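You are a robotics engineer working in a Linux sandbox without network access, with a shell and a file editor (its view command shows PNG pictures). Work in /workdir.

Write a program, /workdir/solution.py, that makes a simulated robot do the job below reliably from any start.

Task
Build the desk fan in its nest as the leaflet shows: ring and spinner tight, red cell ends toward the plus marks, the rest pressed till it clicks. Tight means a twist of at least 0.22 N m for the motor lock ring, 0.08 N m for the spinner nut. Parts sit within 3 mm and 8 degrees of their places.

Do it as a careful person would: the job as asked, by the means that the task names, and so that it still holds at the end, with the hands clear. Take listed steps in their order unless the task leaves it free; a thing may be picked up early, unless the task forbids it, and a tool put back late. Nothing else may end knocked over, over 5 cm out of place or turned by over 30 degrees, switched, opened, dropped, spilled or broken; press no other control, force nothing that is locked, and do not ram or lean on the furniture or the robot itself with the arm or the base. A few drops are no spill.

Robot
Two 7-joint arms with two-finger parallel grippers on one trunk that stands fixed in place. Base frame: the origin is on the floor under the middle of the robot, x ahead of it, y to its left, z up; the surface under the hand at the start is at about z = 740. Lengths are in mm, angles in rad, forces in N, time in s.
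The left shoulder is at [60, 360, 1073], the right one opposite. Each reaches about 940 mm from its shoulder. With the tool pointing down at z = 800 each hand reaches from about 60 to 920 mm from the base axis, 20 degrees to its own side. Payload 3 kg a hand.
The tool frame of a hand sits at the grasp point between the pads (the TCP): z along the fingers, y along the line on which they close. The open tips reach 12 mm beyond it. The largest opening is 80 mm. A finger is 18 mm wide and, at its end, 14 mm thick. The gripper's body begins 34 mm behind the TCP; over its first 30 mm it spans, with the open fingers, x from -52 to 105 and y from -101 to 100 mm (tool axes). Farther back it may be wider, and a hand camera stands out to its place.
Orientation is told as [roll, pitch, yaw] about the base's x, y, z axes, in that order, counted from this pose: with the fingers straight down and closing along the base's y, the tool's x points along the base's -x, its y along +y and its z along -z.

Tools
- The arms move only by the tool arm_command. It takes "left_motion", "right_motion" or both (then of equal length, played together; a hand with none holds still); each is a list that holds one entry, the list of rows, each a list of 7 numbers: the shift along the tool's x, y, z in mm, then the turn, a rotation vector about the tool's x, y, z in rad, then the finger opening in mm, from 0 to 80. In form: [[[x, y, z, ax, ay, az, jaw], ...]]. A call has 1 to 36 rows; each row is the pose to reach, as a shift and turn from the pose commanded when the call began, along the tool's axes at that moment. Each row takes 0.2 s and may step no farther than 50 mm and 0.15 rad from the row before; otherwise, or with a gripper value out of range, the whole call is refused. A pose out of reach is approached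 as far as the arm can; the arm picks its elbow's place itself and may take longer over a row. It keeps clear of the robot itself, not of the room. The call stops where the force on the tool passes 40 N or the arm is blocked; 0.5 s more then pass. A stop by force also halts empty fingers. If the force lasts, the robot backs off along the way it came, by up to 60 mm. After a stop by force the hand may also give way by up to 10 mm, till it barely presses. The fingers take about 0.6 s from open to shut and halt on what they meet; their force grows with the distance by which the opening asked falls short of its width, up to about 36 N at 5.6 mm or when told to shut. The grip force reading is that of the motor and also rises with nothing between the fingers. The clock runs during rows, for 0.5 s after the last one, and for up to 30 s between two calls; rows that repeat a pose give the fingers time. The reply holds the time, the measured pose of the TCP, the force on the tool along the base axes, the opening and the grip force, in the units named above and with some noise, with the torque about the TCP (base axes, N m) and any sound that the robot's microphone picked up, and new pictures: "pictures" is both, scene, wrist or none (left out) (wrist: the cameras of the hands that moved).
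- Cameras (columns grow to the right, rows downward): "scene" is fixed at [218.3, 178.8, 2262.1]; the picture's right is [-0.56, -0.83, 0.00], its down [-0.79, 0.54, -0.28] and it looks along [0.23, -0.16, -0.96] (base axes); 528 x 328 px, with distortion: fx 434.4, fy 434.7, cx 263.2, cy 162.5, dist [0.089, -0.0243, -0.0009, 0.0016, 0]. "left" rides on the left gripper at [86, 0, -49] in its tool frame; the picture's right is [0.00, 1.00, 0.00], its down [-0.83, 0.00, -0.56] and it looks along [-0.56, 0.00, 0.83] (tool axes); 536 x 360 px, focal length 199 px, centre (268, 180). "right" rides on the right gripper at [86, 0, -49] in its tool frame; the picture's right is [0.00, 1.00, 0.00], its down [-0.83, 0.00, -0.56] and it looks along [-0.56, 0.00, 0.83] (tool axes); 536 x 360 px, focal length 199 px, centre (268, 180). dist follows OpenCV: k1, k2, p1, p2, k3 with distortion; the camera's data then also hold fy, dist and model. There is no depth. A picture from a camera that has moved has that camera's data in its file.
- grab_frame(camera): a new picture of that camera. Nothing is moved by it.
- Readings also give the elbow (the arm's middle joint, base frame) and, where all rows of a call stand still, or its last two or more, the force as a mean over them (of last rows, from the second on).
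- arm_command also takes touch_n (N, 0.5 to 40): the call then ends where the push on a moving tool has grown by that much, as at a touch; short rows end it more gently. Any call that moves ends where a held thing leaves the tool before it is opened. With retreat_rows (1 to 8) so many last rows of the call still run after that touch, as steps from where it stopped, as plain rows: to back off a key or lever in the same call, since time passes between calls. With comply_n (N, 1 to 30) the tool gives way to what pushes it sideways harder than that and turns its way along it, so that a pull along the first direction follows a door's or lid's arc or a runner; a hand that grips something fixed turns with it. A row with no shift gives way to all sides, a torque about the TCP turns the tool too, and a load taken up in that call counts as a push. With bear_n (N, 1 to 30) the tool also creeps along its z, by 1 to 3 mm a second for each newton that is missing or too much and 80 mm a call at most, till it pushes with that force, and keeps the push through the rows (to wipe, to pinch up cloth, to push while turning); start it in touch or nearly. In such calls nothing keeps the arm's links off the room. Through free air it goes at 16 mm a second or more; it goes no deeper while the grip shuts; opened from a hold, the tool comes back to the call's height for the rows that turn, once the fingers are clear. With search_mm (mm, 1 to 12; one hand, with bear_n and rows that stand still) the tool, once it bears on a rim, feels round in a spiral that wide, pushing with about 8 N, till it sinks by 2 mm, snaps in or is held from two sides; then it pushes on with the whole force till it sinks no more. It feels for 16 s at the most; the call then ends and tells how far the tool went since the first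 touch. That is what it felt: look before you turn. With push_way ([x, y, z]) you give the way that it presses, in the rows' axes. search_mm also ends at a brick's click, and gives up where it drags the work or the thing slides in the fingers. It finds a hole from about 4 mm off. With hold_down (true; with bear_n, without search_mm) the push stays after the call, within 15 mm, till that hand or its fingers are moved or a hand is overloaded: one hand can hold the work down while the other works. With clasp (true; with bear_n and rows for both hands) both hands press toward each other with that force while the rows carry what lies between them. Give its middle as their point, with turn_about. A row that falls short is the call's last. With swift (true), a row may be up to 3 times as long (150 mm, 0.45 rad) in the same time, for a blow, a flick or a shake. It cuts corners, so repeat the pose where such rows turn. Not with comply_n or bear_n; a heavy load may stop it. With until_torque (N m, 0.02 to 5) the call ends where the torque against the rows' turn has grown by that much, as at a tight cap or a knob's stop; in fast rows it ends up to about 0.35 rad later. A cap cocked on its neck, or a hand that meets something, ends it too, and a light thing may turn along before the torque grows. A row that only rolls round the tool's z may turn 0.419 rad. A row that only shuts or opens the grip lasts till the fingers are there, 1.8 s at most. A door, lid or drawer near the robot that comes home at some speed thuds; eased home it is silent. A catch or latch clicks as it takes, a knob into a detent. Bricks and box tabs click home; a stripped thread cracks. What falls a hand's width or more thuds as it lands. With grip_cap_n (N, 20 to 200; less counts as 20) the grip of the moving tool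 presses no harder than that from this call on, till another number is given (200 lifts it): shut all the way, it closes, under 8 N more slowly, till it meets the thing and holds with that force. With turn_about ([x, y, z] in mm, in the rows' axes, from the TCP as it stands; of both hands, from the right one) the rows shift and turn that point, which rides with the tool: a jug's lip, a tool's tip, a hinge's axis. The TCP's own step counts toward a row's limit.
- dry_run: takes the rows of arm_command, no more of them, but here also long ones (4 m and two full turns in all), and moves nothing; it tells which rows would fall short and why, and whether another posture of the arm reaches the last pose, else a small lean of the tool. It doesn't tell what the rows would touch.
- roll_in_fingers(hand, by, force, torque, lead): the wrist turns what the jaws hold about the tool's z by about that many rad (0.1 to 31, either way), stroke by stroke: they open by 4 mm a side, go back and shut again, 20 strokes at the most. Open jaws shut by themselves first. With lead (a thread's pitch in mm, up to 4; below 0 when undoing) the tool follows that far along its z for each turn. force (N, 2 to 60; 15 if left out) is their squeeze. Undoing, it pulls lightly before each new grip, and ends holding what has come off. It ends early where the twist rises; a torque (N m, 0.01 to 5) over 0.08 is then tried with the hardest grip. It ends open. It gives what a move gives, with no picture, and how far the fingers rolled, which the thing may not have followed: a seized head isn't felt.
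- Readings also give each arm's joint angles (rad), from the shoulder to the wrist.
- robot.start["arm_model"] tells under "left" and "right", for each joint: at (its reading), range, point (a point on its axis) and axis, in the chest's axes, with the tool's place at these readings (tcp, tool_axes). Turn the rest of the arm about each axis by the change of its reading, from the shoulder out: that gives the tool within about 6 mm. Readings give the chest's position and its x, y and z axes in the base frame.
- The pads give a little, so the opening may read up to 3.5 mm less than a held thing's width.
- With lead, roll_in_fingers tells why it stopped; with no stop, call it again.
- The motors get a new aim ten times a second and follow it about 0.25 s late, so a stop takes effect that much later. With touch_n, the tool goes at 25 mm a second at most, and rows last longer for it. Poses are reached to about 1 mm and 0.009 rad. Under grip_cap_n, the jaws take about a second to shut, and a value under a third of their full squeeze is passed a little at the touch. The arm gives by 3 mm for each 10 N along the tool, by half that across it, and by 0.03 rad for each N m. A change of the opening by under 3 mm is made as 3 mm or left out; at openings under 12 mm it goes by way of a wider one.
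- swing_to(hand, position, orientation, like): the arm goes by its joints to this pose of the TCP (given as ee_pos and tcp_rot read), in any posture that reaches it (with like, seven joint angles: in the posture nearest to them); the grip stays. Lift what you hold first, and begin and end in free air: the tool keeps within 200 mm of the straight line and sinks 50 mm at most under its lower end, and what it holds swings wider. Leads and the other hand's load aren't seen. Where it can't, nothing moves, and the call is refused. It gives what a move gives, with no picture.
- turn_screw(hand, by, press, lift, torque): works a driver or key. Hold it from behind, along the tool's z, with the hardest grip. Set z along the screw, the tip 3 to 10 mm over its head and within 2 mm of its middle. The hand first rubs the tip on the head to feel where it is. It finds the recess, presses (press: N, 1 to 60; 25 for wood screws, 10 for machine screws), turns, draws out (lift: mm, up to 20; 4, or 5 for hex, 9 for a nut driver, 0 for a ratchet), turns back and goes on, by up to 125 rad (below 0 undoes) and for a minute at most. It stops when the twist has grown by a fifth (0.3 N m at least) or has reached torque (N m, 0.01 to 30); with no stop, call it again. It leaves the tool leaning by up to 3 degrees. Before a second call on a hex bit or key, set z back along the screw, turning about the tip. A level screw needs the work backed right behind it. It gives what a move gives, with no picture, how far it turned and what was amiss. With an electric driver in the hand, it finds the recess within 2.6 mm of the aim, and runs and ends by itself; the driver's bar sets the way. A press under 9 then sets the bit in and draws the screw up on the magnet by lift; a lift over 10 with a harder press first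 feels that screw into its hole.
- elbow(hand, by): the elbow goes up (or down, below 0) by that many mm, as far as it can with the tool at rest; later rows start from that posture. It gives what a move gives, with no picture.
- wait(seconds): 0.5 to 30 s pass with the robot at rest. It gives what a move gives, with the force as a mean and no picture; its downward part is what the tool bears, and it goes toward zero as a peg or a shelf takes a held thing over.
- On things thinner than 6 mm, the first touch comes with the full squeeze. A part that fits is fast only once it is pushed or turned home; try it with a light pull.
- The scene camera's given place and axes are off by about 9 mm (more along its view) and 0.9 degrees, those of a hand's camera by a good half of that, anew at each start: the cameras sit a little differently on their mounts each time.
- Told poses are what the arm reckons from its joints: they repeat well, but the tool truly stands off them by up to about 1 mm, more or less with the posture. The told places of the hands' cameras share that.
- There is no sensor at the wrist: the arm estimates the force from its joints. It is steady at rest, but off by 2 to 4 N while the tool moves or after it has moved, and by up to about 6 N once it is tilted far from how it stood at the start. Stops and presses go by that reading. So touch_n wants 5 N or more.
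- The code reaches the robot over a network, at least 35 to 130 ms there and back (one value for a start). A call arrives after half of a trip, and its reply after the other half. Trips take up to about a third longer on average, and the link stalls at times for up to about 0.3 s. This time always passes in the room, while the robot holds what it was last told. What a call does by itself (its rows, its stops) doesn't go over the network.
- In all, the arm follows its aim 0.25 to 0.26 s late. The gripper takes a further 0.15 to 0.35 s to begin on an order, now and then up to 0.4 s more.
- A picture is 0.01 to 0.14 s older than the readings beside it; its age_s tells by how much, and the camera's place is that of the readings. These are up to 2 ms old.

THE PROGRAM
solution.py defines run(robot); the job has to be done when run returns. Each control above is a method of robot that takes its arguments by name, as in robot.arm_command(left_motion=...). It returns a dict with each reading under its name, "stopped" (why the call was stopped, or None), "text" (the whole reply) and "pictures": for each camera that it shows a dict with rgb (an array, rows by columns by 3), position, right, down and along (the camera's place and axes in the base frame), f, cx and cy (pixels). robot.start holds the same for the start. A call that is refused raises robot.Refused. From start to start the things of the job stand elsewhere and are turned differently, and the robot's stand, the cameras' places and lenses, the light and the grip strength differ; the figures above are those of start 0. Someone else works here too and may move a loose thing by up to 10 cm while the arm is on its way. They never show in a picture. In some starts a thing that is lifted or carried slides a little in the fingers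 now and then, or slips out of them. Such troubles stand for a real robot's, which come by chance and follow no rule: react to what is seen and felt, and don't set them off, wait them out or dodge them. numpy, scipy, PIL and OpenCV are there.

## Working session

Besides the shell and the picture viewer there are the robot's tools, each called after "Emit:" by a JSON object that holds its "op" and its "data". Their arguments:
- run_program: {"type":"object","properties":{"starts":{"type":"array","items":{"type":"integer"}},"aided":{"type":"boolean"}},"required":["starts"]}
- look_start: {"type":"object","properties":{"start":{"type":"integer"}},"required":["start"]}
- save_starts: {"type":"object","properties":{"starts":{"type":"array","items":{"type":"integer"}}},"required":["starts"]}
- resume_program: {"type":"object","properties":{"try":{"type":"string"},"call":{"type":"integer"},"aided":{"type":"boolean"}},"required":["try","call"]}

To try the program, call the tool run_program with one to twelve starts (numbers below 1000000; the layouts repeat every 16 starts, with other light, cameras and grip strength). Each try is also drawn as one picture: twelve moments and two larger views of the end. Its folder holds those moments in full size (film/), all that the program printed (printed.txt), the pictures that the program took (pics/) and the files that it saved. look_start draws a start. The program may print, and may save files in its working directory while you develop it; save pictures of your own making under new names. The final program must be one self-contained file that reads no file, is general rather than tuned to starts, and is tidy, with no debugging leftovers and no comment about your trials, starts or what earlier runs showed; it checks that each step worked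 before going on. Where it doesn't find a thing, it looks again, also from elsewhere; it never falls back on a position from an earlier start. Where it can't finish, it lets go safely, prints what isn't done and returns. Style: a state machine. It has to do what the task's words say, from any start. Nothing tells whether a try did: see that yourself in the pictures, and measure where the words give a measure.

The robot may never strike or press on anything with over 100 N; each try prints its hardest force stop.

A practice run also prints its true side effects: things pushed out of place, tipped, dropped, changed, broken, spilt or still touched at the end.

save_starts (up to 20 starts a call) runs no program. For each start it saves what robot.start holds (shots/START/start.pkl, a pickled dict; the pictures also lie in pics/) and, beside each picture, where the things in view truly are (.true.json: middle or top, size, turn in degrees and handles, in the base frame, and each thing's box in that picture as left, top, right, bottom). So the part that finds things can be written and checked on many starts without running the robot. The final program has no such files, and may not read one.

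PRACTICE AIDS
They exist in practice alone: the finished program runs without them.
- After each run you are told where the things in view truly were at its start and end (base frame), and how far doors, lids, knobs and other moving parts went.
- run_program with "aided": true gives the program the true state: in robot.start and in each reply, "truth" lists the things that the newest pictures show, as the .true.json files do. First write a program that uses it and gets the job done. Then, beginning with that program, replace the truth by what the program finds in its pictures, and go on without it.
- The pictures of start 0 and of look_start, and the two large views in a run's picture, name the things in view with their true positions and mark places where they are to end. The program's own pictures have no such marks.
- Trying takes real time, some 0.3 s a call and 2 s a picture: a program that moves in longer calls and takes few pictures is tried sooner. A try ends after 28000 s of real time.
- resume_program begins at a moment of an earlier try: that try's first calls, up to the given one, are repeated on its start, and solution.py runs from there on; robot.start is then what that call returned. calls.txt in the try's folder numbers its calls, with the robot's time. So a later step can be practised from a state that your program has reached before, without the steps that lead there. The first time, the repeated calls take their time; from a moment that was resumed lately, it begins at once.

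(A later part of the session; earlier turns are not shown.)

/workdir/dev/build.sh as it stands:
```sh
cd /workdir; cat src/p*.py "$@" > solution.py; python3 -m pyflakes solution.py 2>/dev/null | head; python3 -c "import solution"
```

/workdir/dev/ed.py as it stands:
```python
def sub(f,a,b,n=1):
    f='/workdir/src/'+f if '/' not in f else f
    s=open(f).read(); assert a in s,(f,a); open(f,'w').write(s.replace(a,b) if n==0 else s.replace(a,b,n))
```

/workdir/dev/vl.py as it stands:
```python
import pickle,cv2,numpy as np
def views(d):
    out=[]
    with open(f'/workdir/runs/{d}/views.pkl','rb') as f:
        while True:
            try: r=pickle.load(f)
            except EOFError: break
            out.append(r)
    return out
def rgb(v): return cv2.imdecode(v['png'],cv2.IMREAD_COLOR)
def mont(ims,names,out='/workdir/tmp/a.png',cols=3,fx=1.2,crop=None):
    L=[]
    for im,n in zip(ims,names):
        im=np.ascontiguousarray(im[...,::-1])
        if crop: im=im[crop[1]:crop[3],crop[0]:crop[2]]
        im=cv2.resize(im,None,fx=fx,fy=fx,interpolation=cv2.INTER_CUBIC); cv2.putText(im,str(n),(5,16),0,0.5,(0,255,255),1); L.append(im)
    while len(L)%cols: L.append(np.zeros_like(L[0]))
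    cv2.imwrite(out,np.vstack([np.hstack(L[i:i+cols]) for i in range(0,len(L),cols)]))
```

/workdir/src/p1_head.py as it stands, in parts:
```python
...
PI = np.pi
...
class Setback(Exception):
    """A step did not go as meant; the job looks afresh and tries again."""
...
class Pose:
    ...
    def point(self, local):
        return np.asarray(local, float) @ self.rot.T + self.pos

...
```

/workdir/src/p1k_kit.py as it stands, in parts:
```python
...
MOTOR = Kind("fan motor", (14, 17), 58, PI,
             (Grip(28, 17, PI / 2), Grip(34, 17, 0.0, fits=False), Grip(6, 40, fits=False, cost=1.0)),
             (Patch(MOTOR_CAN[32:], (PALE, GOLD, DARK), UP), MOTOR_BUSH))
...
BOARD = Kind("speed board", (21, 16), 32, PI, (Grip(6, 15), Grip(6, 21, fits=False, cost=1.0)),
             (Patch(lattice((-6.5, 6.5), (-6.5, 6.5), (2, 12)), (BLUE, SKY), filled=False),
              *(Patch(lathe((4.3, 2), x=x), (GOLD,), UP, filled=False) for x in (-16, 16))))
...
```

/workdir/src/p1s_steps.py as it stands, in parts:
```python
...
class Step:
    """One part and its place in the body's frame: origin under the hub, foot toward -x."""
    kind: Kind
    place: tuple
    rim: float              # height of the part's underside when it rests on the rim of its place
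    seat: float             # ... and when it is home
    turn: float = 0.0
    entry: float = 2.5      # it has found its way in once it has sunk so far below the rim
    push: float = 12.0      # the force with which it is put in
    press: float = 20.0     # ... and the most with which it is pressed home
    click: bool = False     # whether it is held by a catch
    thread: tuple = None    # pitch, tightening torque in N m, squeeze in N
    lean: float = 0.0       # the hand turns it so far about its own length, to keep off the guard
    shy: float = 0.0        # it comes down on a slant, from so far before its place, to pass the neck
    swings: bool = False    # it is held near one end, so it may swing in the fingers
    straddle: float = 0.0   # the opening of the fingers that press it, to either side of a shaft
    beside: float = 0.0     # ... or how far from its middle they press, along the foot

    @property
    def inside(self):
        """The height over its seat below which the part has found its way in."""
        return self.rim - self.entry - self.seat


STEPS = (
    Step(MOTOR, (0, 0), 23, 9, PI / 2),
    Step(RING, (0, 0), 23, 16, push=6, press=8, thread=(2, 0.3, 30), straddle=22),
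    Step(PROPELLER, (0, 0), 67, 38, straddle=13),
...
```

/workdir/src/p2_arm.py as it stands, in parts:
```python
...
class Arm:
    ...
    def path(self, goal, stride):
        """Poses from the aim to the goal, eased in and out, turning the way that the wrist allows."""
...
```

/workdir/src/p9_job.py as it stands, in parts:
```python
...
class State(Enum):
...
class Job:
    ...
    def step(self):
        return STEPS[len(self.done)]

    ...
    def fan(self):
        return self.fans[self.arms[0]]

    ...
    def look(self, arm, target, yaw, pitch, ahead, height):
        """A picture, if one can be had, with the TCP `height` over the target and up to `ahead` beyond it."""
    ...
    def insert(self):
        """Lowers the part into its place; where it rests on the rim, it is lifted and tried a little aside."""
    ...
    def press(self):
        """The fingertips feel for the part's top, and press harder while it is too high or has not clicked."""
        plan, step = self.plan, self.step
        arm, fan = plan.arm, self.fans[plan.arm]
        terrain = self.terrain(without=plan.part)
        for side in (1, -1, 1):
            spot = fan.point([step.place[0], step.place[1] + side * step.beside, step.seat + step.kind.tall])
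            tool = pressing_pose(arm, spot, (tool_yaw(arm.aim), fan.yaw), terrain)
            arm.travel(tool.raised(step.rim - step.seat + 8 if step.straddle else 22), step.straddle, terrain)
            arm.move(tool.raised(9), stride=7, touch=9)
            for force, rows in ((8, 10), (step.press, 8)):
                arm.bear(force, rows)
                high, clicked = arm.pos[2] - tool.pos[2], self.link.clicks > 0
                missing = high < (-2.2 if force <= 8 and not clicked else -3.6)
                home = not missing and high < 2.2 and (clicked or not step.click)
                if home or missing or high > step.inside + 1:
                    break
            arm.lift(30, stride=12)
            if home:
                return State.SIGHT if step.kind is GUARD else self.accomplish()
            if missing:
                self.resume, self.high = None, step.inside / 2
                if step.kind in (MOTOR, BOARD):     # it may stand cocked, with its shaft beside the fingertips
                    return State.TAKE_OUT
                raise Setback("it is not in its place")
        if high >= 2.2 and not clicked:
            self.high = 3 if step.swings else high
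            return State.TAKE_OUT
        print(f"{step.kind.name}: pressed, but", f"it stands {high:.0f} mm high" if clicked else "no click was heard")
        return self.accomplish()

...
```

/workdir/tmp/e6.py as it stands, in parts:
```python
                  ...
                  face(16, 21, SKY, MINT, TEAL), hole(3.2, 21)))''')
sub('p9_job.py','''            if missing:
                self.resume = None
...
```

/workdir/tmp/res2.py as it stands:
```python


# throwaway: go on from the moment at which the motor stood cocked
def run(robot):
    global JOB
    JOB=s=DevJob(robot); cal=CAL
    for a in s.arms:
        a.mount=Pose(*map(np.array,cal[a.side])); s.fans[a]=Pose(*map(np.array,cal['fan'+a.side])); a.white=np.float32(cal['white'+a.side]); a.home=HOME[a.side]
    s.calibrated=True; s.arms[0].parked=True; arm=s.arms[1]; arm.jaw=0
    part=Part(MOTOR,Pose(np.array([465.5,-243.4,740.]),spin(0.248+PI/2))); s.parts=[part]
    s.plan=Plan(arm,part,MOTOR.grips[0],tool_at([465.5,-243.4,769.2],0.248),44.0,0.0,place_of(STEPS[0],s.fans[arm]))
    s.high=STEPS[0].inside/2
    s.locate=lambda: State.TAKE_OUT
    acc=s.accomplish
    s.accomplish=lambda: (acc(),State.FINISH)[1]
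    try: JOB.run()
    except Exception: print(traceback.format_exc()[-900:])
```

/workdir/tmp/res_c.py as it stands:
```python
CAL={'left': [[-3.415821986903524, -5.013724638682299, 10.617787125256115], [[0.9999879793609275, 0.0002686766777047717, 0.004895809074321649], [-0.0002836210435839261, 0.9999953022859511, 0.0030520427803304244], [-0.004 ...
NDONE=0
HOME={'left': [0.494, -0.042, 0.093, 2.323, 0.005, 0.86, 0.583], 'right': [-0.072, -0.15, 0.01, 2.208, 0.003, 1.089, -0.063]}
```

```bash
cd /workdir; head -22 runs/043_start212/trace.txt | cut -c1-330; python3 - <<'EOF'
import sys; sys.path.insert(0,'dev')
from vl import *
for r in views('043_start212')[:4]:
    print([t for t in r['truth'] if t['name']=='fan motor'])
EOF
```

```text
1 take_out:fan_motor r t=173.4 n=1  p=[586.0, -18.6, 823.8] r=[0.007, -0.003, 0.004] F=[-1.3, -0.5, 2.7] Tz=0.03 w=36.0 q3=0.244 
2 take_out:fan_motor r t=175.9 n=9 {'touch_n': 12} p=[586.1, -18.3, 788.5] r=[0.007, -0.002, -0.005] F=[-1.0, -0.7, 1.7] Tz=0.04 w=36.0 q3=0.22 
3 take_out:fan_motor r t=176.7 n=1 {'touch_n': 12} p=[586.4, -18.5, 783.3] r=[-0.002, 0.002, 0.003] F=[-1.5, 0.2, 0.6] Tz=0.07 w=36.0 q3=0.215 
4 take_out:fan_motor r t=178.3 n=3  p=[586.7, -19.1, 784.0] r=[0.0, 0.002, 0.002] F=[-1.6, -1.2, 2.5] Tz=0.07 w=27.4 q3=0.216 
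# SETBACK take_out it does not sit right, and is taken out again
5 carry:fan_motor r t=179.7 n=5  p=[585.6, -18.8, 838.9] r=[0.002, 0.0, 0.002] F=[-0.8, -0.8, 0.9] Tz=-0.02 w=0.0 q3=0.244 H=69.7 stopped in row 5 (right hand): the held thing left the tool; the commanded pose is now the measured one
# SETBACK carry the part slipped out of the fingers
# SETBACK recover the part slipped out of the fingers
6 recover:fan_motor r t=181.4 n=3  p=[585.6, -19.0, 838.7] r=[0.0, 0.002, 0.0] F=[-1.0, -0.9, 0.3] Tz=-0.03 w=7.9 q3=0.244 
7 recover:fan_motor r t=183.0 n=5  p=[584.9, -18.5, 930.2] r=[0.0, 0.002, 0.0] F=[-1.9, -1.1, 0.2] Tz=0.02 w=7.9 q3=0.281 
8 recover:fan_motor r t=186.6 n=15  p=[400.1, -560.0, 1049.6] r=[0.002, 0.002, 0.003] F=[-1.3, -2.0, 0.7] Tz=-0.01 w=80.0 q3=-0.281 
9 recover:fan_motor r t=187.5 n=0  p=[400.1, -559.9, 1049.9] r=[0.0, 0.002, 0.002] F=[-2.1, -1.2, 1.2] Tz=0.06 w=80.0 q3=-0.253 
10 survey:fan_motor l t=190.9 n=14 {'pictures': 'wrist'} p=[384.2, 101.1, 1030.3] r=[0.0, 0.3, 0.0] F=[-0.1, -0.2, 0.5] Tz=0.08 w=80.0 q3=0.239 
11 survey:fan_motor l t=193.2 n=8 {'pictures': 'wrist'} p=[584.9, 100.9, 1029.7] r=[-0.002, 0.3, 0.0] F=[1.5, -1.0, -0.1] Tz=0.19 w=80.0 q3=0.164 
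12 survey:fan_motor l t=195.8 n=10 {'pictures': 'wrist'} p=[584.7, 381.1, 1030.4] r=[-0.002, 0.299, 0.0] F=[0.8, -1.1, 2.3] Tz=0.16 w=80.0 q3=-0.037 
13 survey:fan_motor l t=198.0 n=8 {'pictures': 'wrist'} p=[385.0, 381.0, 1030.1] r=[-0.002, 0.299, 0.0] F=[1.0, 0.1, 0.6] Tz=0.24 w=80.0 q3=-0.04 
14 survey:fan_motor l t=200.1 n=7  p=[399.6, 560.4, 1050.1] r=[0.002, 0.002, -0.002] F=[0.4, -0.1, 1.3] Tz=0.08 w=80.0 q3=-0.353 
15 survey:fan_motor r t=203.3 n=13 {'pictures': 'wrist'} p=[385.1, -139.3, 1030.2] r=[0.0, 0.295, -0.002] F=[-3.5, -2.0, 1.0] Tz=-0.08 w=80.0 q3=0.36 
16 survey:fan_motor r t=205.6 n=8 {'pictures': 'wrist'} p=[585.1, -139.3, 1029.9] r=[-0.002, 0.3, -0.002] F=[-2.7, -1.3, 2.3] Tz=-0.06 w=80.0 q3=0.297 
17 survey:fan_motor r t=208.2 n=10 {'pictures': 'wrist'} p=[584.9, -419.8, 1030.1] r=[0.0, 0.298, -0.002] F=[-3.9, -0.7, 2.5] Tz=0.08 w=80.0 q3=0.079 
18 survey:fan_motor r t=210.4 n=8 {'pictures': 'wrist'} p=[384.4, -418.9, 1030.5] r=[-0.002, 0.298, -0.002] F=[-0.3, -1.0, 2.4] Tz=0.01 w=80.0 q3=0.079 
# survey [(' guard', 0, 566, 213, 5.21), (' cover', 0, 505, 412, 1.5), ('peller', 0, 655, -246, 1.3), ('k ring', 0, 592, -459, 1.49), ('y cell', 0, 426, -463, 1.0), ('y cell', 0, 746, -163, 0.98), ('ng cap', 0, 357, 93, 0.74), ('ng cap', 0, 390, -165, 0.73), ('er nut', 0, 379, -334, 0.71), ('holder', 0, 515, -363, 0.68), ('ng ca
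[{'name': 'fan motor', 'centre': [575.0, -20.0, 782.0], 'size': [28.0, 34.0, 58.0], 'yaw': 93.0, 'tilt': 30, 'foot_top_z': [748.0, 817.0]}]
[{'name': 'fan motor', 'centre': [575.0, -20.0, 782.0], 'size': [28.0, 34.0, 58.0], 'yaw': 93.0, 'tilt': 30, 'foot_top_z': [748.0, 817.0]}]
[{'name': 'fan motor', 'centre': [575.0, -20.0, 782.0], 'size': [28.0, 34.0, 58.0], 'yaw': 93.0, 'tilt': 30, 'foot_top_z': [748.0, 817.0]}]
[{'name': 'fan motor', 'centre': [575.0, -20.0, 782.0], 'size': [28.0, 34.0, 58.0], 'yaw': 93.0, 'tilt': 30, 'foot_top_z': [748.0, 817.0]}]
```

```bash
cd /workdir && cat > tmp/e8.py <<'EOF'
import sys
sys.path.insert(0,'dev')
from ed import sub
sub('p9_job.py','''            if missing:
                self.resume, self.high = None, step.inside / 2
                if step.kind in (MOTOR, BOARD):     # it may stand cocked, with its shaft beside the fingertips
                    return State.TAKE_OUT
                raise Setback("it is not in its place")
''','''            if missing:
                self.resume = None
                raise Setback("it is not in its place")
''')
sub('p9_job.py','''        for side in (1, -1, 1):
            spot = fan.point([step.place[0], step.place[1] + side * step.beside, step.seat + step.kind.tall])
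''','''        top = step.seat + (step.shoulder or step.kind.tall)
        for side in (1, -1, 1):
            spot = fan.point([step.place[0], step.place[1] + side * step.beside, top])
''')
sub('p1s_steps.py','''    beside: float = 0.0     # ... or how far from its middle they press, along the foot
''','''    beside: float = 0.0     # ... or how far from its middle they press, along the foot
    shoulder: float = 0.0   # the height at which they press it, if that is not its top
''')
sub('p1s_steps.py','''    Step(MOTOR, (0, 0), 23, 9, PI / 2),
''','''    Step(MOTOR, (0, 0), 23, 9, PI / 2, straddle=16, shoulder=25),
''')
sub('/workdir/tmp/res2.py','''    s.locate=lambda: State.TAKE_OUT
''','''    s.locate=lambda: State.PRESS
    def peek():
        s.look(arm,s.fan.pos,0.0,0.0,30,110); return State.FINISH
    s.recover=s.take_out=peek
    s.finish=peek
''')
EOF
python3 tmp/e8.py; sh dev/build.sh dev/trace.py tmp/res_c.py tmp/res2.py
```

```text
(no output)
```

Emit:
{"op": "resume_program", "data": {"try": "041_start212", "call": 80, "aided": true}}

```text
start 212: the program ran to its end; ended at 181 s after 5 calls; force stops 0; side effects: none; picture: runs/044_start212/film.png
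truly, at the start (base frame, mm): fan motor middle [465.0, -244.0, 769.0], turned 104.0 degrees; fan propeller middle [655.0, -250.0, 750.0], turned -90.0 degrees; front guard middle [566.0, 212.0, 763.0], turned -82.0 degrees; speed board middle [778.0, -325.0, 756.0], turned 37.0 degrees; motor lock ring middle [592.0, -461.0, 750.0], turned -83.0 degrees; spinner nut middle [378.0, -336.0, 747.0], turned 53.0 degrees; centre cap middle [439.0, 225.0, 745.0], turned -46.0 degrees; retaining cap middle [350.0, 38.0, 746.0], turned 111.0 degrees; retaining cap middle [389.0, -167.0, 746.0], turned -139.0 degrees; retaining cap middle [357.0, 92.0, 746.0], turned 72.0 degrees; retaining cap middle [685.0, 326.0, 746.0], turned 17.0 degrees; battery cell middle [746.0, -164.0, 749.0], turned -97.0 degrees; battery cell middle [426.0, -464.0, 749.0], turned -115.0 degrees; foot cover middle [505.0, 411.0, 750.0], turned 155.0 degrees; speed knob middle [352.0, 149.0, 748.0], turned 42.0 degrees; desk fan cell holder middle [515.0, -365.0, 745.0], turned -90.0 degrees
truly, at the end (base frame, mm): fan motor middle [585.0, -20.0, 778.0], turned 90.0 degrees; fan propeller middle [655.0, -250.0, 750.0], turned -90.0 degrees; front guard middle [566.0, 212.0, 763.0], turned -82.0 degrees; speed board middle [778.0, -325.0, 756.0], turned 37.0 degrees; motor lock ring middle [592.0, -461.0, 750.0], turned -83.0 degrees; spinner nut middle [378.0, -336.0, 747.0], turned 53.0 degrees; centre cap middle [439.0, 225.0, 745.0], turned -46.0 degrees; retaining cap middle [350.0, 38.0, 746.0], turned 111.0 degrees; retaining cap middle [389.0, -167.0, 746.0], turned -139.0 degrees; retaining cap middle [357.0, 92.0, 746.0], turned 72.0 degrees; retaining cap middle [685.0, 326.0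, 746.0], turned 17.0 degrees; battery cell middle [746.0, -164.0, 749.0], turned -97.0 degrees; battery cell middle [426.0, -464.0, 749.0], turned -115.0 degrees; foot cover middle [505.0, 411.0, 750.0], turned 155.0 degrees; speed knob middle [352.0, 149.0, 748.0], turned 42.0 degrees; desk fan body middle [548.0, -20.0, 773.0], turned -90.0 degrees
```

```bash
cd /workdir; head -22 runs/044_start212/trace.txt | cut -c1-330; python3 - <<'EOF'
import sys; sys.path.insert(0,'dev')
from vl import *
for r in views('044_start212')[:4]:
    print([t for t in r['truth'] if t['name']=='fan motor'])
EOF
```

```text
# press at [586.1 -18.8 786. ] yaw 0.00 pitch 0.00
1 press:fan_motor r t=173.4 n=1  p=[586.0, -18.3, 807.5] r=[0.007, -0.003, 0.004] F=[-1.7, -1.2, 2.2] Tz=0.02 w=16.1 q3=0.234 
2 press:fan_motor r t=174.6 n=2 {'touch_n': 9} p=[586.2, -18.3, 796.0] r=[0.007, -0.003, 0.004] F=[-1.4, -1.4, 3.1] Tz=0.12 w=16.1 q3=0.225 
3 press:fan_motor r t=177.2 n=10 {'bear_n': 8} p=[586.4, -18.4, 785.3] r=[0.005, -0.003, 0.003] F=[-4.0, -2.1, 8.1] Tz=0.01 w=16.2 q3=0.218 
4 press:fan_motor r t=178.8 n=5  p=[586.0, -19.1, 812.2] r=[0.007, -0.003, 0.003] F=[-1.9, -2.3, 0.6] Tz=-0.07 w=16.1 q3=0.234 
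5 press:motor_lock_ring r t=180.5 n=3 {'pictures': 'wrist'} p=[615.0, -18.7, 849.7] r=[0.0, -0.002, -0.004] F=[-1.5, -0.6, 0.8] Tz=0.03 w=80.0 q3=0.239 
[{'name': 'fan motor', 'centre': [585.0, -20.0, 778.0], 'size': [28.0, 34.0, 58.0], 'yaw': 90.0, 'tilt': 0, 'foot_top_z': [749.0, 807.0]}]
```

```bash
cd /workdir && sh dev/build.sh && awk 'length>120' solution.py; python3 tmp/unused.py | grep -E "undefined"; grep -n -i -E "open\(|pickle|truth|debug|trial|throwaway|imwrite" solution.py; cp solution.py tmp/clean_045.py; diff tmp/clean_041.py solution.py
```

```text
192,193c192,193
<                  (Patch(lathe((50, 3), (59, 11), (50, 19)), (SKY, MINT), edged=False),
<                   face(16, 21, SKY, MINT), hole(3.2, 21)))
---
>                  (Patch(lathe((50, 3), (59, 11), (50, 19)), (SKY, MINT, TEAL), edged=False),
>                   face(16, 21, SKY, MINT, TEAL), hole(3.2, 21)))
286a287
>     shoulder: float = 0.0   # the height at which they press it, if that is not its top
295c296
<     Step(MOTOR, (0, 0), 23, 9, PI / 2),
---
>     Step(MOTOR, (0, 0), 23, 9, PI / 2, straddle=16, shoulder=25),
1301c1302
<     found = []
---
>     found, nest = [], Terrain(Clutter(), fan, [], [])
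1309c1310,1311
<         if terrain.clearance(pose.point(seen.looks[0].corners.mean(axis=0, keepdims=True))) > 0:
---
>         middle = pose.point(seen.looks[0].corners.mean(axis=0, keepdims=True))
>         if terrain.clearance(middle) > 0 and nest.gaps(middle).min() < seen.radius + 25:
1713a1716
>         top = step.seat + (step.shoulder or step.kind.tall)
1715c1718
<             spot = fan.point([step.place[0], step.place[1] + side * step.beside, step.seat + step.kind.tall])
---
>             spot = fan.point([step.place[0], step.place[1] + side * step.beside, top])
```

Emit:
{"op": "run_program", "data": {"starts": [224,225,226,227,228,229,230,231,232,233,234,235]}}

```text
start 224: the program ran to its end; ended at 1139 s after 460 calls; force stops 0; side effects: none; picture: runs/045_start224/film.png
truly, at the start (base frame, mm): fan motor middle [481.0, -200.0, 769.0], turned -37.0 degrees; fan propeller middle [781.0, -308.0, 750.0], turned -28.0 degrees; front guard middle [743.0, 258.0, 763.0], turned -1.0 degrees; speed board middle [515.0, -441.0, 756.0], turned -13.0 degrees; motor lock ring middle [473.0, 69.0, 750.0], turned 131.0 degrees; spinner nut middle [549.0, -358.0, 747.0], turned 152.0 degrees; centre cap middle [477.0, 180.0, 745.0], turned -65.0 degrees; retaining cap middle [511.0, -25.0, 746.0], turned -92.0 degrees; retaining cap middle [586.0, 197.0, 746.0], turned 98.0 degrees; retaining cap middle [637.0, -156.0, 746.0], turned -41.0 degrees; retaining cap middle [569.0, 269.0, 746.0], turned -85.0 degrees; battery cell middle [685.0, -173.0, 749.0], turned -89.0 degrees; battery cell middle [452.0, -63.0, 749.0], turned -47.0 degrees; foot cover middle [628.0, 484.0, 750.0], turned -102.0 degrees; speed knob middle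 [625.0, 308.0, 748.0], turned -134.0 degrees; desk fan body middle [648.0, 30.0, 773.0], turned -90.0 degrees
truly, at the end (base frame, mm): fan propeller middle [688.0, 29.0, 788.0], turned 1.0 degrees; front guard middle [685.0, 29.0, 809.0], turned 0.0 degrees; motor lock ring middle [685.0, 30.0, 766.0], turned 96.0 degrees; spinner nut middle [685.0, 30.0, 806.0], turned -176.0 degrees; centre cap middle [685.0, 29.0, 832.0], turned -65.0 degrees; retaining cap middle [623.0, 91.0, 797.0], turned -153.0 degrees; retaining cap middle [746.0, 91.0, 797.0], turned 98.0 degrees; retaining cap middle [746.0, -32.0, 797.0], turned -40.0 degrees; retaining cap middle [623.0, -32.0, 797.0], turned -119.0 degrees; foot cover middle [561.0, 29.0, 766.0], turned -90.0 degrees; speed knob middle [561.0, 29.0, 784.0], turned -164.0 degrees; desk fan cell holder middle [615.0, -315.0, 745.0], turned -90.0 degrees
motor lock ring: it is not where it was seen
The fan is built.

start 225: the program ran to its end; ended at 1429 s after 625 calls; force stops 0; side effects: none; picture: runs/045_start225/film.png
truly, at the start (base frame, mm): fan motor middle [772.0, 66.0, 769.0], turned -24.0 degrees; fan propeller middle [690.0, -89.0, 750.0], turned -167.0 degrees; front guard middle [715.0, 393.0, 763.0], turned 18.0 degrees; speed board middle [465.0, -181.0, 756.0], turned -74.0 degrees; motor lock ring middle [811.0, -125.0, 750.0], turned -109.0 degrees; spinner nut middle [518.0, -119.0, 747.0], turned -62.0 degrees; centre cap middle [543.0, 615.0, 745.0], turned -66.0 degrees; retaining cap middle [568.0, 464.0, 746.0], turned 109.0 degrees; retaining cap middle [421.0, 207.0, 746.0], turned -1.0 degrees; retaining cap middle [495.0, 424.0, 746.0], turned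 -135.0 degrees; retaining cap middle [421.0, 13.0, 746.0], turned 161.0 degrees; battery cell middle [652.0, -275.0, 749.0], turned -104.0 degrees; battery cell middle [525.0, -26.0, 749.0], turned -19.0 degrees; foot cover middle [477.0, 527.0, 750.0], turned -174.0 degrees; speed knob middle [409.0, 373.0, 748.0], turned 116.0 degrees; desk fan body middle [598.0, 130.0, 773.0], turned -90.0 degrees
truly, at the end (base frame, mm): fan propeller middle [633.0, 128.0, 788.0], turned -151.0 degrees; front guard middle [636.0, 130.0, 809.0], turned 0.0 degrees; motor lock ring middle [635.0, 130.0, 766.0], turned 155.0 degrees; centre cap middle [636.0, 130.0, 832.0], turned -112.0 degrees; retaining cap middle [574.0, 68.0, 797.0], turned 64.0 degrees; retaining cap middle [697.0, 191.0, 797.0], turned 14.0 degrees; retaining cap middle [574.0, 191.0, 797.0], turned -165.0 degrees; retaining cap middle [697.0, 68.0, 797.0], turned 174.0 degrees; foot cover middle [511.0, 130.0, 766.0], turned 90.0 degrees; speed knob middle [512.0, 129.0, 784.0], turned 89.0 degrees
battery cell: the part slipped out of the fingers
battery cell: the part slipped out of the fingers
speed board: the part slipped out of the fingers
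speed knob: it does not go into its place
The fan is built.

start 226: the program ran to its end; ended at 1042 s after 434 calls; force stops 0; side effects: none; picture: runs/045_start226/film.png
truly, at the start (base frame, mm): fan motor middle [493.0, -249.0, 769.0], turned -58.0 degrees; fan propeller middle [731.0, -146.0, 750.0], turned -19.0 degrees; front guard middle [638.0, 311.0, 763.0], turned -83.0 degrees; speed board middle [759.0, -304.0, 756.0], turned -28.0 degrees; motor lock ring middle [498.0, -128.0, 750.0], turned 37.0 degrees; spinner nut middle [420.0, -102.0, 747.0], turned 152.0 degrees; centre cap middle [418.0, 392.0, 745.0], turned 155.0 degrees; retaining cap middle [456.0, 317.0, 746.0], turned 174.0 degrees; retaining cap middle [748.0, 294.0, 746.0], turned 164.0 degrees; retaining cap middle [619.0, -89.0, 746.0], turned 26.0 degrees; retaining cap middle [518.0, 231.0, 746.0], turned -104.0 degrees; battery cell middle [483.0, -393.0, 749.0], turned -30.0 degrees; battery cell middle [439.0, -299.0, 749.0], turned -82.0 degrees; foot cover middle [632.0, 519.0, 750.0], turned -111.0 degrees; speed knob middle [512.0, 284.0, 748.0], turned -72.0 degrees; desk fan body middle [598.0, 80.0, 773.0], turned -90.0 degrees
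truly, at the end (base frame, mm): fan propeller middle [639.0, 80.0, 788.0], turned -4.0 degrees; front guard middle [636.0, 80.0, 809.0], turned -90.0 degrees; motor lock ring middle [636.0, 80.0, 766.0], turned 32.0 degrees; centre cap middle [636.0, 80.0, 832.0], turned 125.0 degrees; retaining cap middle [574.0, 19.0, 797.0], turned 147.0 degrees; retaining cap middle [697.0, 142.0, 798.0], turned 178.0 degrees; retaining cap middle [697.0, 19.0, 797.0], turned 29.0 degrees; retaining cap middle [574.0, 142.0, 797.0], turned -103.0 degrees; foot cover middle [512.0, 80.0, 766.0], turned -90.0 degrees; speed knob middle [512.0, 81.0, 784.0], turned -87.0 degrees
The fan is built.

start 227: the program ran to its end; ended at 1213 s after 505 calls; force stops 0; side effects: none; picture: runs/045_start227/film.png
truly, at the start (base frame, mm): fan motor middle [584.0, -191.0, 769.0], turned 47.0 degrees; fan propeller middle [853.0, -239.0, 750.0], turned -10.0 degrees; front guard middle [781.0, 219.0, 763.0], turned 85.0 degrees; speed board middle [892.0, -356.0, 756.0], turned 59.0 degrees; motor lock ring middle [505.0, -222.0, 750.0], turned 90.0 degrees; spinner nut middle [734.0, -416.0, 747.0], turned -26.0 degrees; centre cap middle [589.0, 182.0, 745.0], turned 112.0 degrees; retaining cap middle [651.0, 209.0, 746.0], turned -37.0 degrees; retaining cap middle [855.0, 99.0, 746.0], turned 172.0 degrees; retaining cap middle [513.0, 172.0, 746.0], turned -36.0 degrees; retaining cap middle [509.0, 25.0, 746.0], turned -150.0 degrees; battery cell middle [522.0, -132.0, 749.0], turned 61.0 degrees; battery cell middle [604.0, -290.0, 749.0], turned -92.0 degrees; foot cover middle [757.0, 446.0, 750.0], turned -73.0 degrees; speed knob middle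 [544.0, 235.0, 748.0], turned 44.0 degrees; desk fan body middle [698.0, -20.0, 773.0], turned -90.0 degrees
truly, at the end (base frame, mm): fan propeller middle [738.0, -19.0, 788.0], turned 20.0 degrees; front guard middle [736.0, -21.0, 809.0], turned 90.0 degrees; motor lock ring middle [735.0, -21.0, 766.0], turned 85.0 degrees; spinner nut middle [736.0, -21.0, 806.0], turned 5.0 degrees; centre cap middle [736.0, -21.0, 832.0], turned 97.0 degrees; retaining cap middle [674.0, 41.0, 797.0], turned -53.0 degrees; retaining cap middle [674.0, -82.0, 797.0], turned -52.0 degrees; retaining cap middle [797.0, -82.0, 797.0], turned -166.0 degrees; foot cover middle [611.0, -21.0, 766.0], turned -90.0 degrees; speed knob middle [612.0, -21.0, 784.0], turned 28.0 degrees; desk fan cell holder middle [665.0, -365.0, 745.0], turned -90.0 degrees
spinner nut: it is not where it was seen
The fan is built.

start 228: the program ran to its end; ended at 1279 s after 547 calls; force stops 0; side effects: none; picture: runs/045_start228/film.png
truly, at the start (base frame, mm): fan motor middle [465.0, -244.0, 769.0], turned 104.0 degrees; fan propeller middle [655.0, -250.0, 750.0], turned -90.0 degrees; front guard middle [566.0, 212.0, 763.0], turned -82.0 degrees; speed board middle [778.0, -325.0, 756.0], turned 37.0 degrees; motor lock ring middle [592.0, -461.0, 750.0], turned -83.0 degrees; spinner nut middle [378.0, -336.0, 747.0], turned 53.0 degrees; centre cap middle [439.0, 225.0, 745.0], turned -46.0 degrees; retaining cap middle [350.0, 38.0, 746.0], turned 111.0 degrees; retaining cap middle [389.0, -167.0, 746.0], turned -139.0 degrees; retaining cap middle [357.0, 92.0, 746.0], turned 72.0 degrees; retaining cap middle [685.0, 326.0, 746.0], turned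 17.0 degrees; battery cell middle [746.0, -164.0, 749.0], turned -97.0 degrees; battery cell middle [426.0, -464.0, 749.0], turned -115.0 degrees; foot cover middle [505.0, 411.0, 750.0], turned 155.0 degrees; speed knob middle [352.0, 149.0, 748.0], turned 42.0 degrees; desk fan body middle [548.0, -20.0, 773.0], turned -90.0 degrees
truly, at the end (base frame, mm): fan propeller middle [586.0, -22.0, 788.0], turned -77.0 degrees; front guard middle [586.0, -20.0, 809.0], turned -90.0 degrees; speed board middle [462.0, -19.0, 771.0], turned 90.0 degrees; motor lock ring middle [586.0, -19.0, 766.0], turned -57.0 degrees; spinner nut middle [585.0, -19.0, 806.0], turned 88.0 degrees; centre cap middle [586.0, -20.0, 832.0], turned -62.0 degrees; retaining cap middle [524.0, 42.0, 798.0], turned 126.0 degrees; retaining cap middle [647.0, -81.0, 798.0], turned -123.0 degrees; retaining cap middle [524.0, -81.0, 797.0], turned 72.0 degrees; retaining cap middle [647.0, 42.0, 797.0], turned -13.0 degrees; foot cover middle [462.0, -19.0, 766.0], turned 90.0 degrees; speed knob middle [462.0, -19.0, 784.0], turned 25.0 degrees; desk fan cell holder middle [515.0, -365.0, 745.0], turned -90.0 degrees
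fan propeller: it is not where it was seen
front guard: the part slipped out of the fingers
battery cell: the part slipped out of the fingers
The fan is built.

start 229: the program ran to its end; ended at 1366 s after 573 calls; force stops 0; side effects: none; picture: runs/045_start229/film.png
truly, at the start (base frame, mm): fan motor middle [515.0, 29.0, 769.0], turned -4.0 degrees; fan propeller middle [801.0, -154.0, 750.0], turned 125.0 degrees; front guard middle [836.0, 306.0, 763.0], turned -85.0 degrees; speed board middle [820.0, -291.0, 756.0], turned 60.0 degrees; motor lock ring middle [673.0, -139.0, 750.0], turned -178.0 degrees; spinner nut middle [544.0, -278.0, 747.0], turned 86.0 degrees; centre cap middle [683.0, 542.0, 745.0], turned 8.0 degrees; retaining cap middle [639.0, 229.0, 746.0], turned -26.0 degrees; retaining cap middle [604.0, 390.0, 746.0], turned 151.0 degrees; retaining cap middle [542.0, 370.0, 746.0], turned 46.0 degrees; retaining cap middle [507.0, 235.0, 746.0], turned 8.0 degrees; battery cell middle [545.0, -201.0, 749.0], turned -72.0 degrees; battery cell middle [745.0, -396.0, 749.0], turned 112.0 degrees; foot cover middle [687.0, 446.0, 750.0], turned 3.0 degrees; speed knob middle [681.0, 327.0, 748.0], turned -133.0 degrees; desk fan cell holder middle [665.0, -265.0, 745.0], turned -90.0 degrees
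truly, at the end (base frame, mm): fan propeller middle [733.0, 79.0, 788.0], turned 139.0 degrees; front guard middle [735.0, 78.0, 809.0], turned -90.0 degrees; retaining cap middle [797.0, 140.0, 797.0], turned -57.0 degrees; retaining cap middle [796.0, 17.0, 797.0], turned -38.0 degrees; foot cover middle [611.0, 79.0, 766.0], turned -90.0 degrees; speed knob middle [612.0, 79.0, 784.0], turned -162.0 degrees
fan motor: the part slipped out of the fingers
fan motor: the part slipped out of the fingers
spinner nut: it is not where it was seen
The fan is built.

start 230: the program ran to its end; ended at 1572 s after 698 calls; force stops 0; side effects: none; picture: runs/045_start230/film.png
truly, at the start (base frame, mm): fan motor middle [426.0, -73.0, 769.0], turned 150.0 degrees; fan propeller middle [619.0, -106.0, 750.0], turned -137.0 degrees; front guard middle [544.0, 352.0, 763.0], turned -85.0 degrees; speed board middle [367.0, -146.0, 756.0], turned -132.0 degrees; motor lock ring middle [567.0, -316.0, 750.0], turned 135.0 degrees; spinner nut middle [311.0, -141.0, 747.0], turned -85.0 degrees; centre cap middle [321.0, 345.0, 745.0], turned -113.0 degrees; retaining cap middle [342.0, -7.0, 746.0], turned -40.0 degrees; retaining cap middle [396.0, 390.0, 746.0], turned 142.0 degrees; retaining cap middle [659.0, 303.0, 746.0], turned 166.0 degrees; retaining cap middle [339.0, 297.0, 746.0], turned -56.0 degrees; battery cell middle [485.0, -109.0, 749.0], turned -77.0 degrees; battery cell middle [378.0, -359.0, 749.0], turned 25.0 degrees; foot cover middle [460.0, 527.0, 750.0], turned -169.0 degrees; speed knob middle [417.0, 290.0, 748.0], turned 58.0 degrees; desk fan cell holder middle [465.0, -215.0, 745.0], turned -90.0 degrees
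truly, at the end (base frame, mm): fan propeller middle [534.0, 128.0, 788.0], turned -122.0 degrees; front guard middle [536.0, 131.0, 809.0], turned -90.0 degrees; speed board middle [418.0, 134.0, 773.0], turned -80.0 degrees; motor lock ring middle [535.0, 130.0, 766.0], turned 163.0 degrees; centre cap middle [536.0, 131.0, 832.0], turned -144.0 degrees; retaining cap middle [474.0, 69.0, 797.0], turned 8.0 degrees; retaining cap middle [597.0, 192.0, 797.0], turned 151.0 degrees; retaining cap middle [474.0, 192.0, 797.0], turned -76.0 degrees; battery cell middle [411.0, 71.0, 759.0], turned -90.0 degrees; battery cell middle [411.0, 189.0, 759.0], turned -90.0 degrees; foot cover middle [445.0, 522.0, 750.0], turned -166.0 degrees; speed knob middle [417.0, 290.0, 748.0], turned 58.0 degrees
foot cover: it has caught on something and swung in the fingers
foot cover: it has caught on something and swung in the fingers
foot cover: it has caught on something and swung in the fingers
foot cover: it has caught on something and swung in the fingers
foot cover: it has caught on something and swung in the fingers
foot cover: it has caught on something and swung in the fingers
foot cover: it has caught on something and swung in the fingers
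Not done: foot cover, speed knob

start 231: the program ran to its end; ended at 1334 s after 614 calls; force stops 0; side effects: none; picture: runs/045_start231/film.png
truly, at the start (base frame, mm): fan motor middle [462.0, 121.0, 769.0], turned 121.0 degrees; fan propeller middle [702.0, -30.0, 750.0], turned -75.0 degrees; front guard middle [785.0, 408.0, 763.0], turned -67.0 degrees; speed board middle [748.0, -153.0, 756.0], turned -75.0 degrees; motor lock ring middle [867.0, -183.0, 750.0], turned -15.0 degrees; spinner nut middle [730.0, -227.0, 747.0], turned -99.0 degrees; centre cap middle [592.0, 432.0, 745.0], turned 73.0 degrees; retaining cap middle [498.0, 375.0, 746.0], turned 96.0 degrees; retaining cap middle [483.0, 205.0, 746.0], turned -133.0 degrees; retaining cap middle [512.0, 519.0, 746.0], turned -153.0 degrees; retaining cap middle [485.0, 475.0, 746.0], turned 79.0 degrees; battery cell middle [829.0, 61.0, 749.0], turned 32.0 degrees; battery cell middle [504.0, -66.0, 749.0], turned 54.0 degrees; foot cover middle [596.0, 593.0, 750.0], turned -71.0 degrees; speed knob middle [733.0, 560.0, 748.0], turned -134.0 degrees; desk fan cell holder middle [615.0, -165.0, 745.0], turned -90.0 degrees
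truly, at the end (base frame, mm): fan propeller middle [687.0, 176.0, 788.0], turned -60.0 degrees; front guard middle [686.0, 179.0, 809.0], turned -90.0 degrees; centre cap middle [686.0, 179.0, 832.0], turned 42.0 degrees; retaining cap middle [747.0, 118.0, 797.0], turned 81.0 degrees; retaining cap middle [747.0, 241.0, 797.0], turned -120.0 degrees; retaining cap middle [624.0, 118.0, 797.0], turned 165.0 degrees; retaining cap middle [624.0, 241.0, 797.0], turned 49.0 degrees; foot cover middle [562.0, 179.0, 766.0], turned -90.0 degrees; speed knob middle [562.0, 179.0, 784.0], turned -164.0 degrees
front guard: it is not where it was seen
speed board: it does not go into its place
speed board: the part slipped out of the fingers
foot cover: it is nowhere to be seen
The fan is built.

start 232: the program ran to its end; ended at 1064 s after 431 calls; force stops 0; side effects: none; picture: runs/045_start232/film.png
truly, at the start (base frame, mm): fan motor middle [429.0, -135.0, 769.0], turned 79.0 degrees; fan propeller middle [741.0, -111.0, 750.0], turned -29.0 degrees; front guard middle [709.0, 360.0, 763.0], turned -92.0 degrees; speed board middle [559.0, -40.0, 756.0], turned -59.0 degrees; motor lock ring middle [434.0, 69.0, 750.0], turned 60.0 degrees; spinner nut middle [448.0, -208.0, 747.0], turned -68.0 degrees; centre cap middle [421.0, 356.0, 745.0], turned 147.0 degrees; retaining cap middle [487.0, 474.0, 746.0], turned -13.0 degrees; retaining cap middle [554.0, 280.0, 746.0], turned 178.0 degrees; retaining cap middle [518.0, 427.0, 746.0], turned -177.0 degrees; retaining cap middle [406.0, 444.0, 746.0], turned -60.0 degrees; battery cell middle [603.0, -353.0, 749.0], turned -37.0 degrees; battery cell middle [754.0, -313.0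, 749.0], turned -62.0 degrees; foot cover middle [651.0, 497.0, 750.0], turned -2.0 degrees; speed knob middle [481.0, 264.0, 748.0], turned 29.0 degrees; desk fan cell holder middle [565.0, -215.0, 745.0], turned -90.0 degrees
truly, at the end (base frame, mm): fan propeller middle [639.0, 129.0, 788.0], turned -13.0 degrees; front guard middle [636.0, 129.0, 809.0], turned -90.0 degrees; speed board middle [512.0, 129.0, 771.0], turned -90.0 degrees; motor lock ring middle [636.0, 129.0, 766.0], turned -32.0 degrees; centre cap middle [636.0, 129.0, 832.0], turned 132.0 degrees; retaining cap middle [574.0, 191.0, 797.0], turned -42.0 degrees; retaining cap middle [697.0, 191.0, 797.0], turned 147.0 degrees; retaining cap middle [697.0, 68.0, 797.0], turned 153.0 degrees; retaining cap middle [574.0, 68.0, 797.0], turned -104.0 degrees; foot cover middle [512.0, 129.0, 766.0], turned -90.0 degrees; speed knob middle [512.0, 129.0, 784.0], turned 89.0 degrees
The fan is built.

start 233: the program ran to its end; ended at 1105 s after 453 calls; force stops 0; side effects: none; picture: runs/045_start233/film.png
truly, at the start (base frame, mm): fan motor middle [425.0, 284.0, 769.0], turned 172.0 degrees; fan propeller middle [609.0, -114.0, 750.0], turned -72.0 degrees; front guard middle [614.0, 356.0, 763.0], turned 180.0 degrees; speed board middle [629.0, -283.0, 756.0], turned 70.0 degrees; motor lock ring middle [452.0, -113.0, 750.0], turned 51.0 degrees; spinner nut middle [301.0, -192.0, 747.0], turned 172.0 degrees; centre cap middle [330.0, 214.0, 745.0], turned 79.0 degrees; retaining cap middle [363.0, 432.0, 746.0], turned -15.0 degrees; retaining cap middle [412.0, -20.0, 746.0], turned -159.0 degrees; retaining cap middle [422.0, 413.0, 746.0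], turned -41.0 degrees; retaining cap middle [473.0, 302.0, 746.0], turned 162.0 degrees; battery cell middle [655.0, 13.0, 749.0], turned -101.0 degrees; battery cell middle [383.0, -312.0, 749.0], turned 172.0 degrees; foot cover middle [499.0, 494.0, 750.0], turned 169.0 degrees; speed knob middle [344.0, 328.0, 748.0], turned 35.0 degrees; desk fan cell holder middle [465.0, -215.0, 745.0], turned -90.0 degrees
truly, at the end (base frame, mm): fan propeller middle [538.0, 128.0, 788.0], turned -56.0 degrees; front guard middle [535.0, 129.0, 809.0], turned 180.0 degrees; speed board middle [411.0, 130.0, 771.0], turned 90.0 degrees; motor lock ring middle [535.0, 130.0, 766.0], turned 47.0 degrees; centre cap middle [535.0, 129.0, 832.0], turned 34.0 degrees; retaining cap middle [473.0, 68.0, 797.0], turned -166.0 degrees; retaining cap middle [473.0, 191.0, 797.0], turned -71.0 degrees; retaining cap middle [596.0, 191.0, 797.0], turned 147.0 degrees; foot cover middle [411.0, 130.0, 766.0], turned 90.0 degrees; speed knob middle [411.0, 130.0, 784.0], turned 21.0 degrees
foot cover: the part slipped out of the fingers
The fan is built.

start 234: the program ran to its end; ended at 1157 s after 493 calls; force stops 0; side effects: none; picture: runs/045_start234/film.png
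truly, at the start (base frame, mm): fan motor middle [418.0, -44.0, 769.0], turned -61.0 degrees; fan propeller middle [767.0, -171.0, 750.0], turned 170.0 degrees; front guard middle [692.0, 234.0, 763.0], turned 96.0 degrees; speed board middle [472.0, -133.0, 756.0], turned -3.0 degrees; motor lock ring middle [415.0, 69.0, 750.0], turned 27.0 degrees; spinner nut middle [566.0, -229.0, 747.0], turned 154.0 degrees; centre cap middle [398.0, 185.0, 745.0], turned -4.0 degrees; retaining cap middle [451.0, 390.0, 746.0], turned -26.0 degrees; retaining cap middle [382.0, 7.0, 746.0], turned -119.0 degrees; retaining cap middle [495.0, -193.0, 746.0], turned -51.0 degrees; retaining cap middle [544.0, 253.0, 746.0], turned 17.0 degrees; battery cell middle [786.0, -350.0, 749.0], turned -60.0 degrees; battery cell middle [420.0, -310.0, 749.0], turned 46.0 degrees; foot cover middle [648.0, 386.0, 750.0], turned 9.0 degrees; speed knob middle [651.0, 495.0, 748.0], turned 52.0 degrees; desk fan cell holder middle [565.0, -315.0, 745.0], turned -90.0 degrees
truly, at the end (base frame, mm): fan propeller middle [632.0, 29.0, 788.0], turned -176.0 degrees; front guard middle [635.0, 29.0, 809.0], turned 90.0 degrees; retaining cap middle [573.0, -32.0, 797.0], turned -105.0 degrees; retaining cap middle [696.0, -32.0, 797.0], turned -36.0 degrees; retaining cap middle [697.0, 91.0, 797.0], turned 3.0 degrees; foot cover middle [511.0, 30.0, 766.0], turned -90.0 degrees; speed knob middle [511.0, 29.0, 784.0], turned -4.0 degrees; desk fan cell holder middle [565.0, -315.0, 745.0], turned -90.0 degrees
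retaining cap: it is nowhere to be seen
The fan is built.

start 235: the program ran to its end; ended at 1077 s after 449 calls; force stops 0; side effects: none; picture: runs/045_start235/film.png
truly, at the start (base frame, mm): fan motor middle [693.0, -275.0, 769.0], turned -31.0 degrees; fan propeller middle [862.0, -260.0, 750.0], turned 117.0 degrees; front guard middle [663.0, 295.0, 763.0], turned -84.0 degrees; speed board middle [705.0, -140.0, 756.0], turned -93.0 degrees; motor lock ring middle [541.0, -203.0, 750.0], turned 149.0 degrees; spinner nut middle [463.0, -85.0, 747.0], turned 142.0 degrees; centre cap middle [683.0, 488.0, 745.0], turned -108.0 degrees; retaining cap middle [445.0, -31.0, 746.0], turned 16.0 degrees; retaining cap middle [517.0, 193.0, 746.0], turned -125.0 degrees; retaining cap middle [467.0, 225.0, 746.0], turned 17.0 degrees; retaining cap middle [817.0, 80.0, 746.0], turned -135.0 degrees; battery cell middle [619.0, -206.0, 749.0], turned 105.0 degrees; battery cell middle [509.0, -301.0, 749.0], turned 56.0 degrees; foot cover middle [531.0, 366.0, 750.0], turned -90.0 degrees; speed knob middle [450.0, 86.0, 748.0], turned -135.0 degrees; desk fan cell holder middle [615.0, -315.0, 745.0], turned -90.0 degrees
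truly, at the end (base frame, mm): fan propeller middle [682.0, 29.0, 788.0], turned 177.0 degrees; front guard middle [685.0, 29.0, 809.0], turned -90.0 degrees; speed board middle [562.0, 30.0, 771.0], turned -90.0 degrees; motor lock ring middle [685.0, 29.0, 766.0], turned 141.0 degrees; spinner nut middle [685.0, 29.0, 806.0], turned 143.0 degrees; centre cap middle [685.0, 29.0, 832.0], turned -154.0 degrees; retaining cap middle [746.0, -33.0, 797.0], turned 1.0 degrees; retaining cap middle [624.0, 91.0, 797.0], turned -126.0 degrees; retaining cap middle [623.0, -32.0, 797.0], turned 4.0 degrees; retaining cap middle [747.0, 91.0, 797.0], turned -105.0 degrees; foot cover middle [561.0, 30.0, 766.0], turned -90.0 degrees; speed knob middle [562.0, 30.0, 784.0], turned -136.0 degrees; desk fan cell holder middle [615.0, -315.0, 745.0], turned -90.0 degrees
The fan is built.
```

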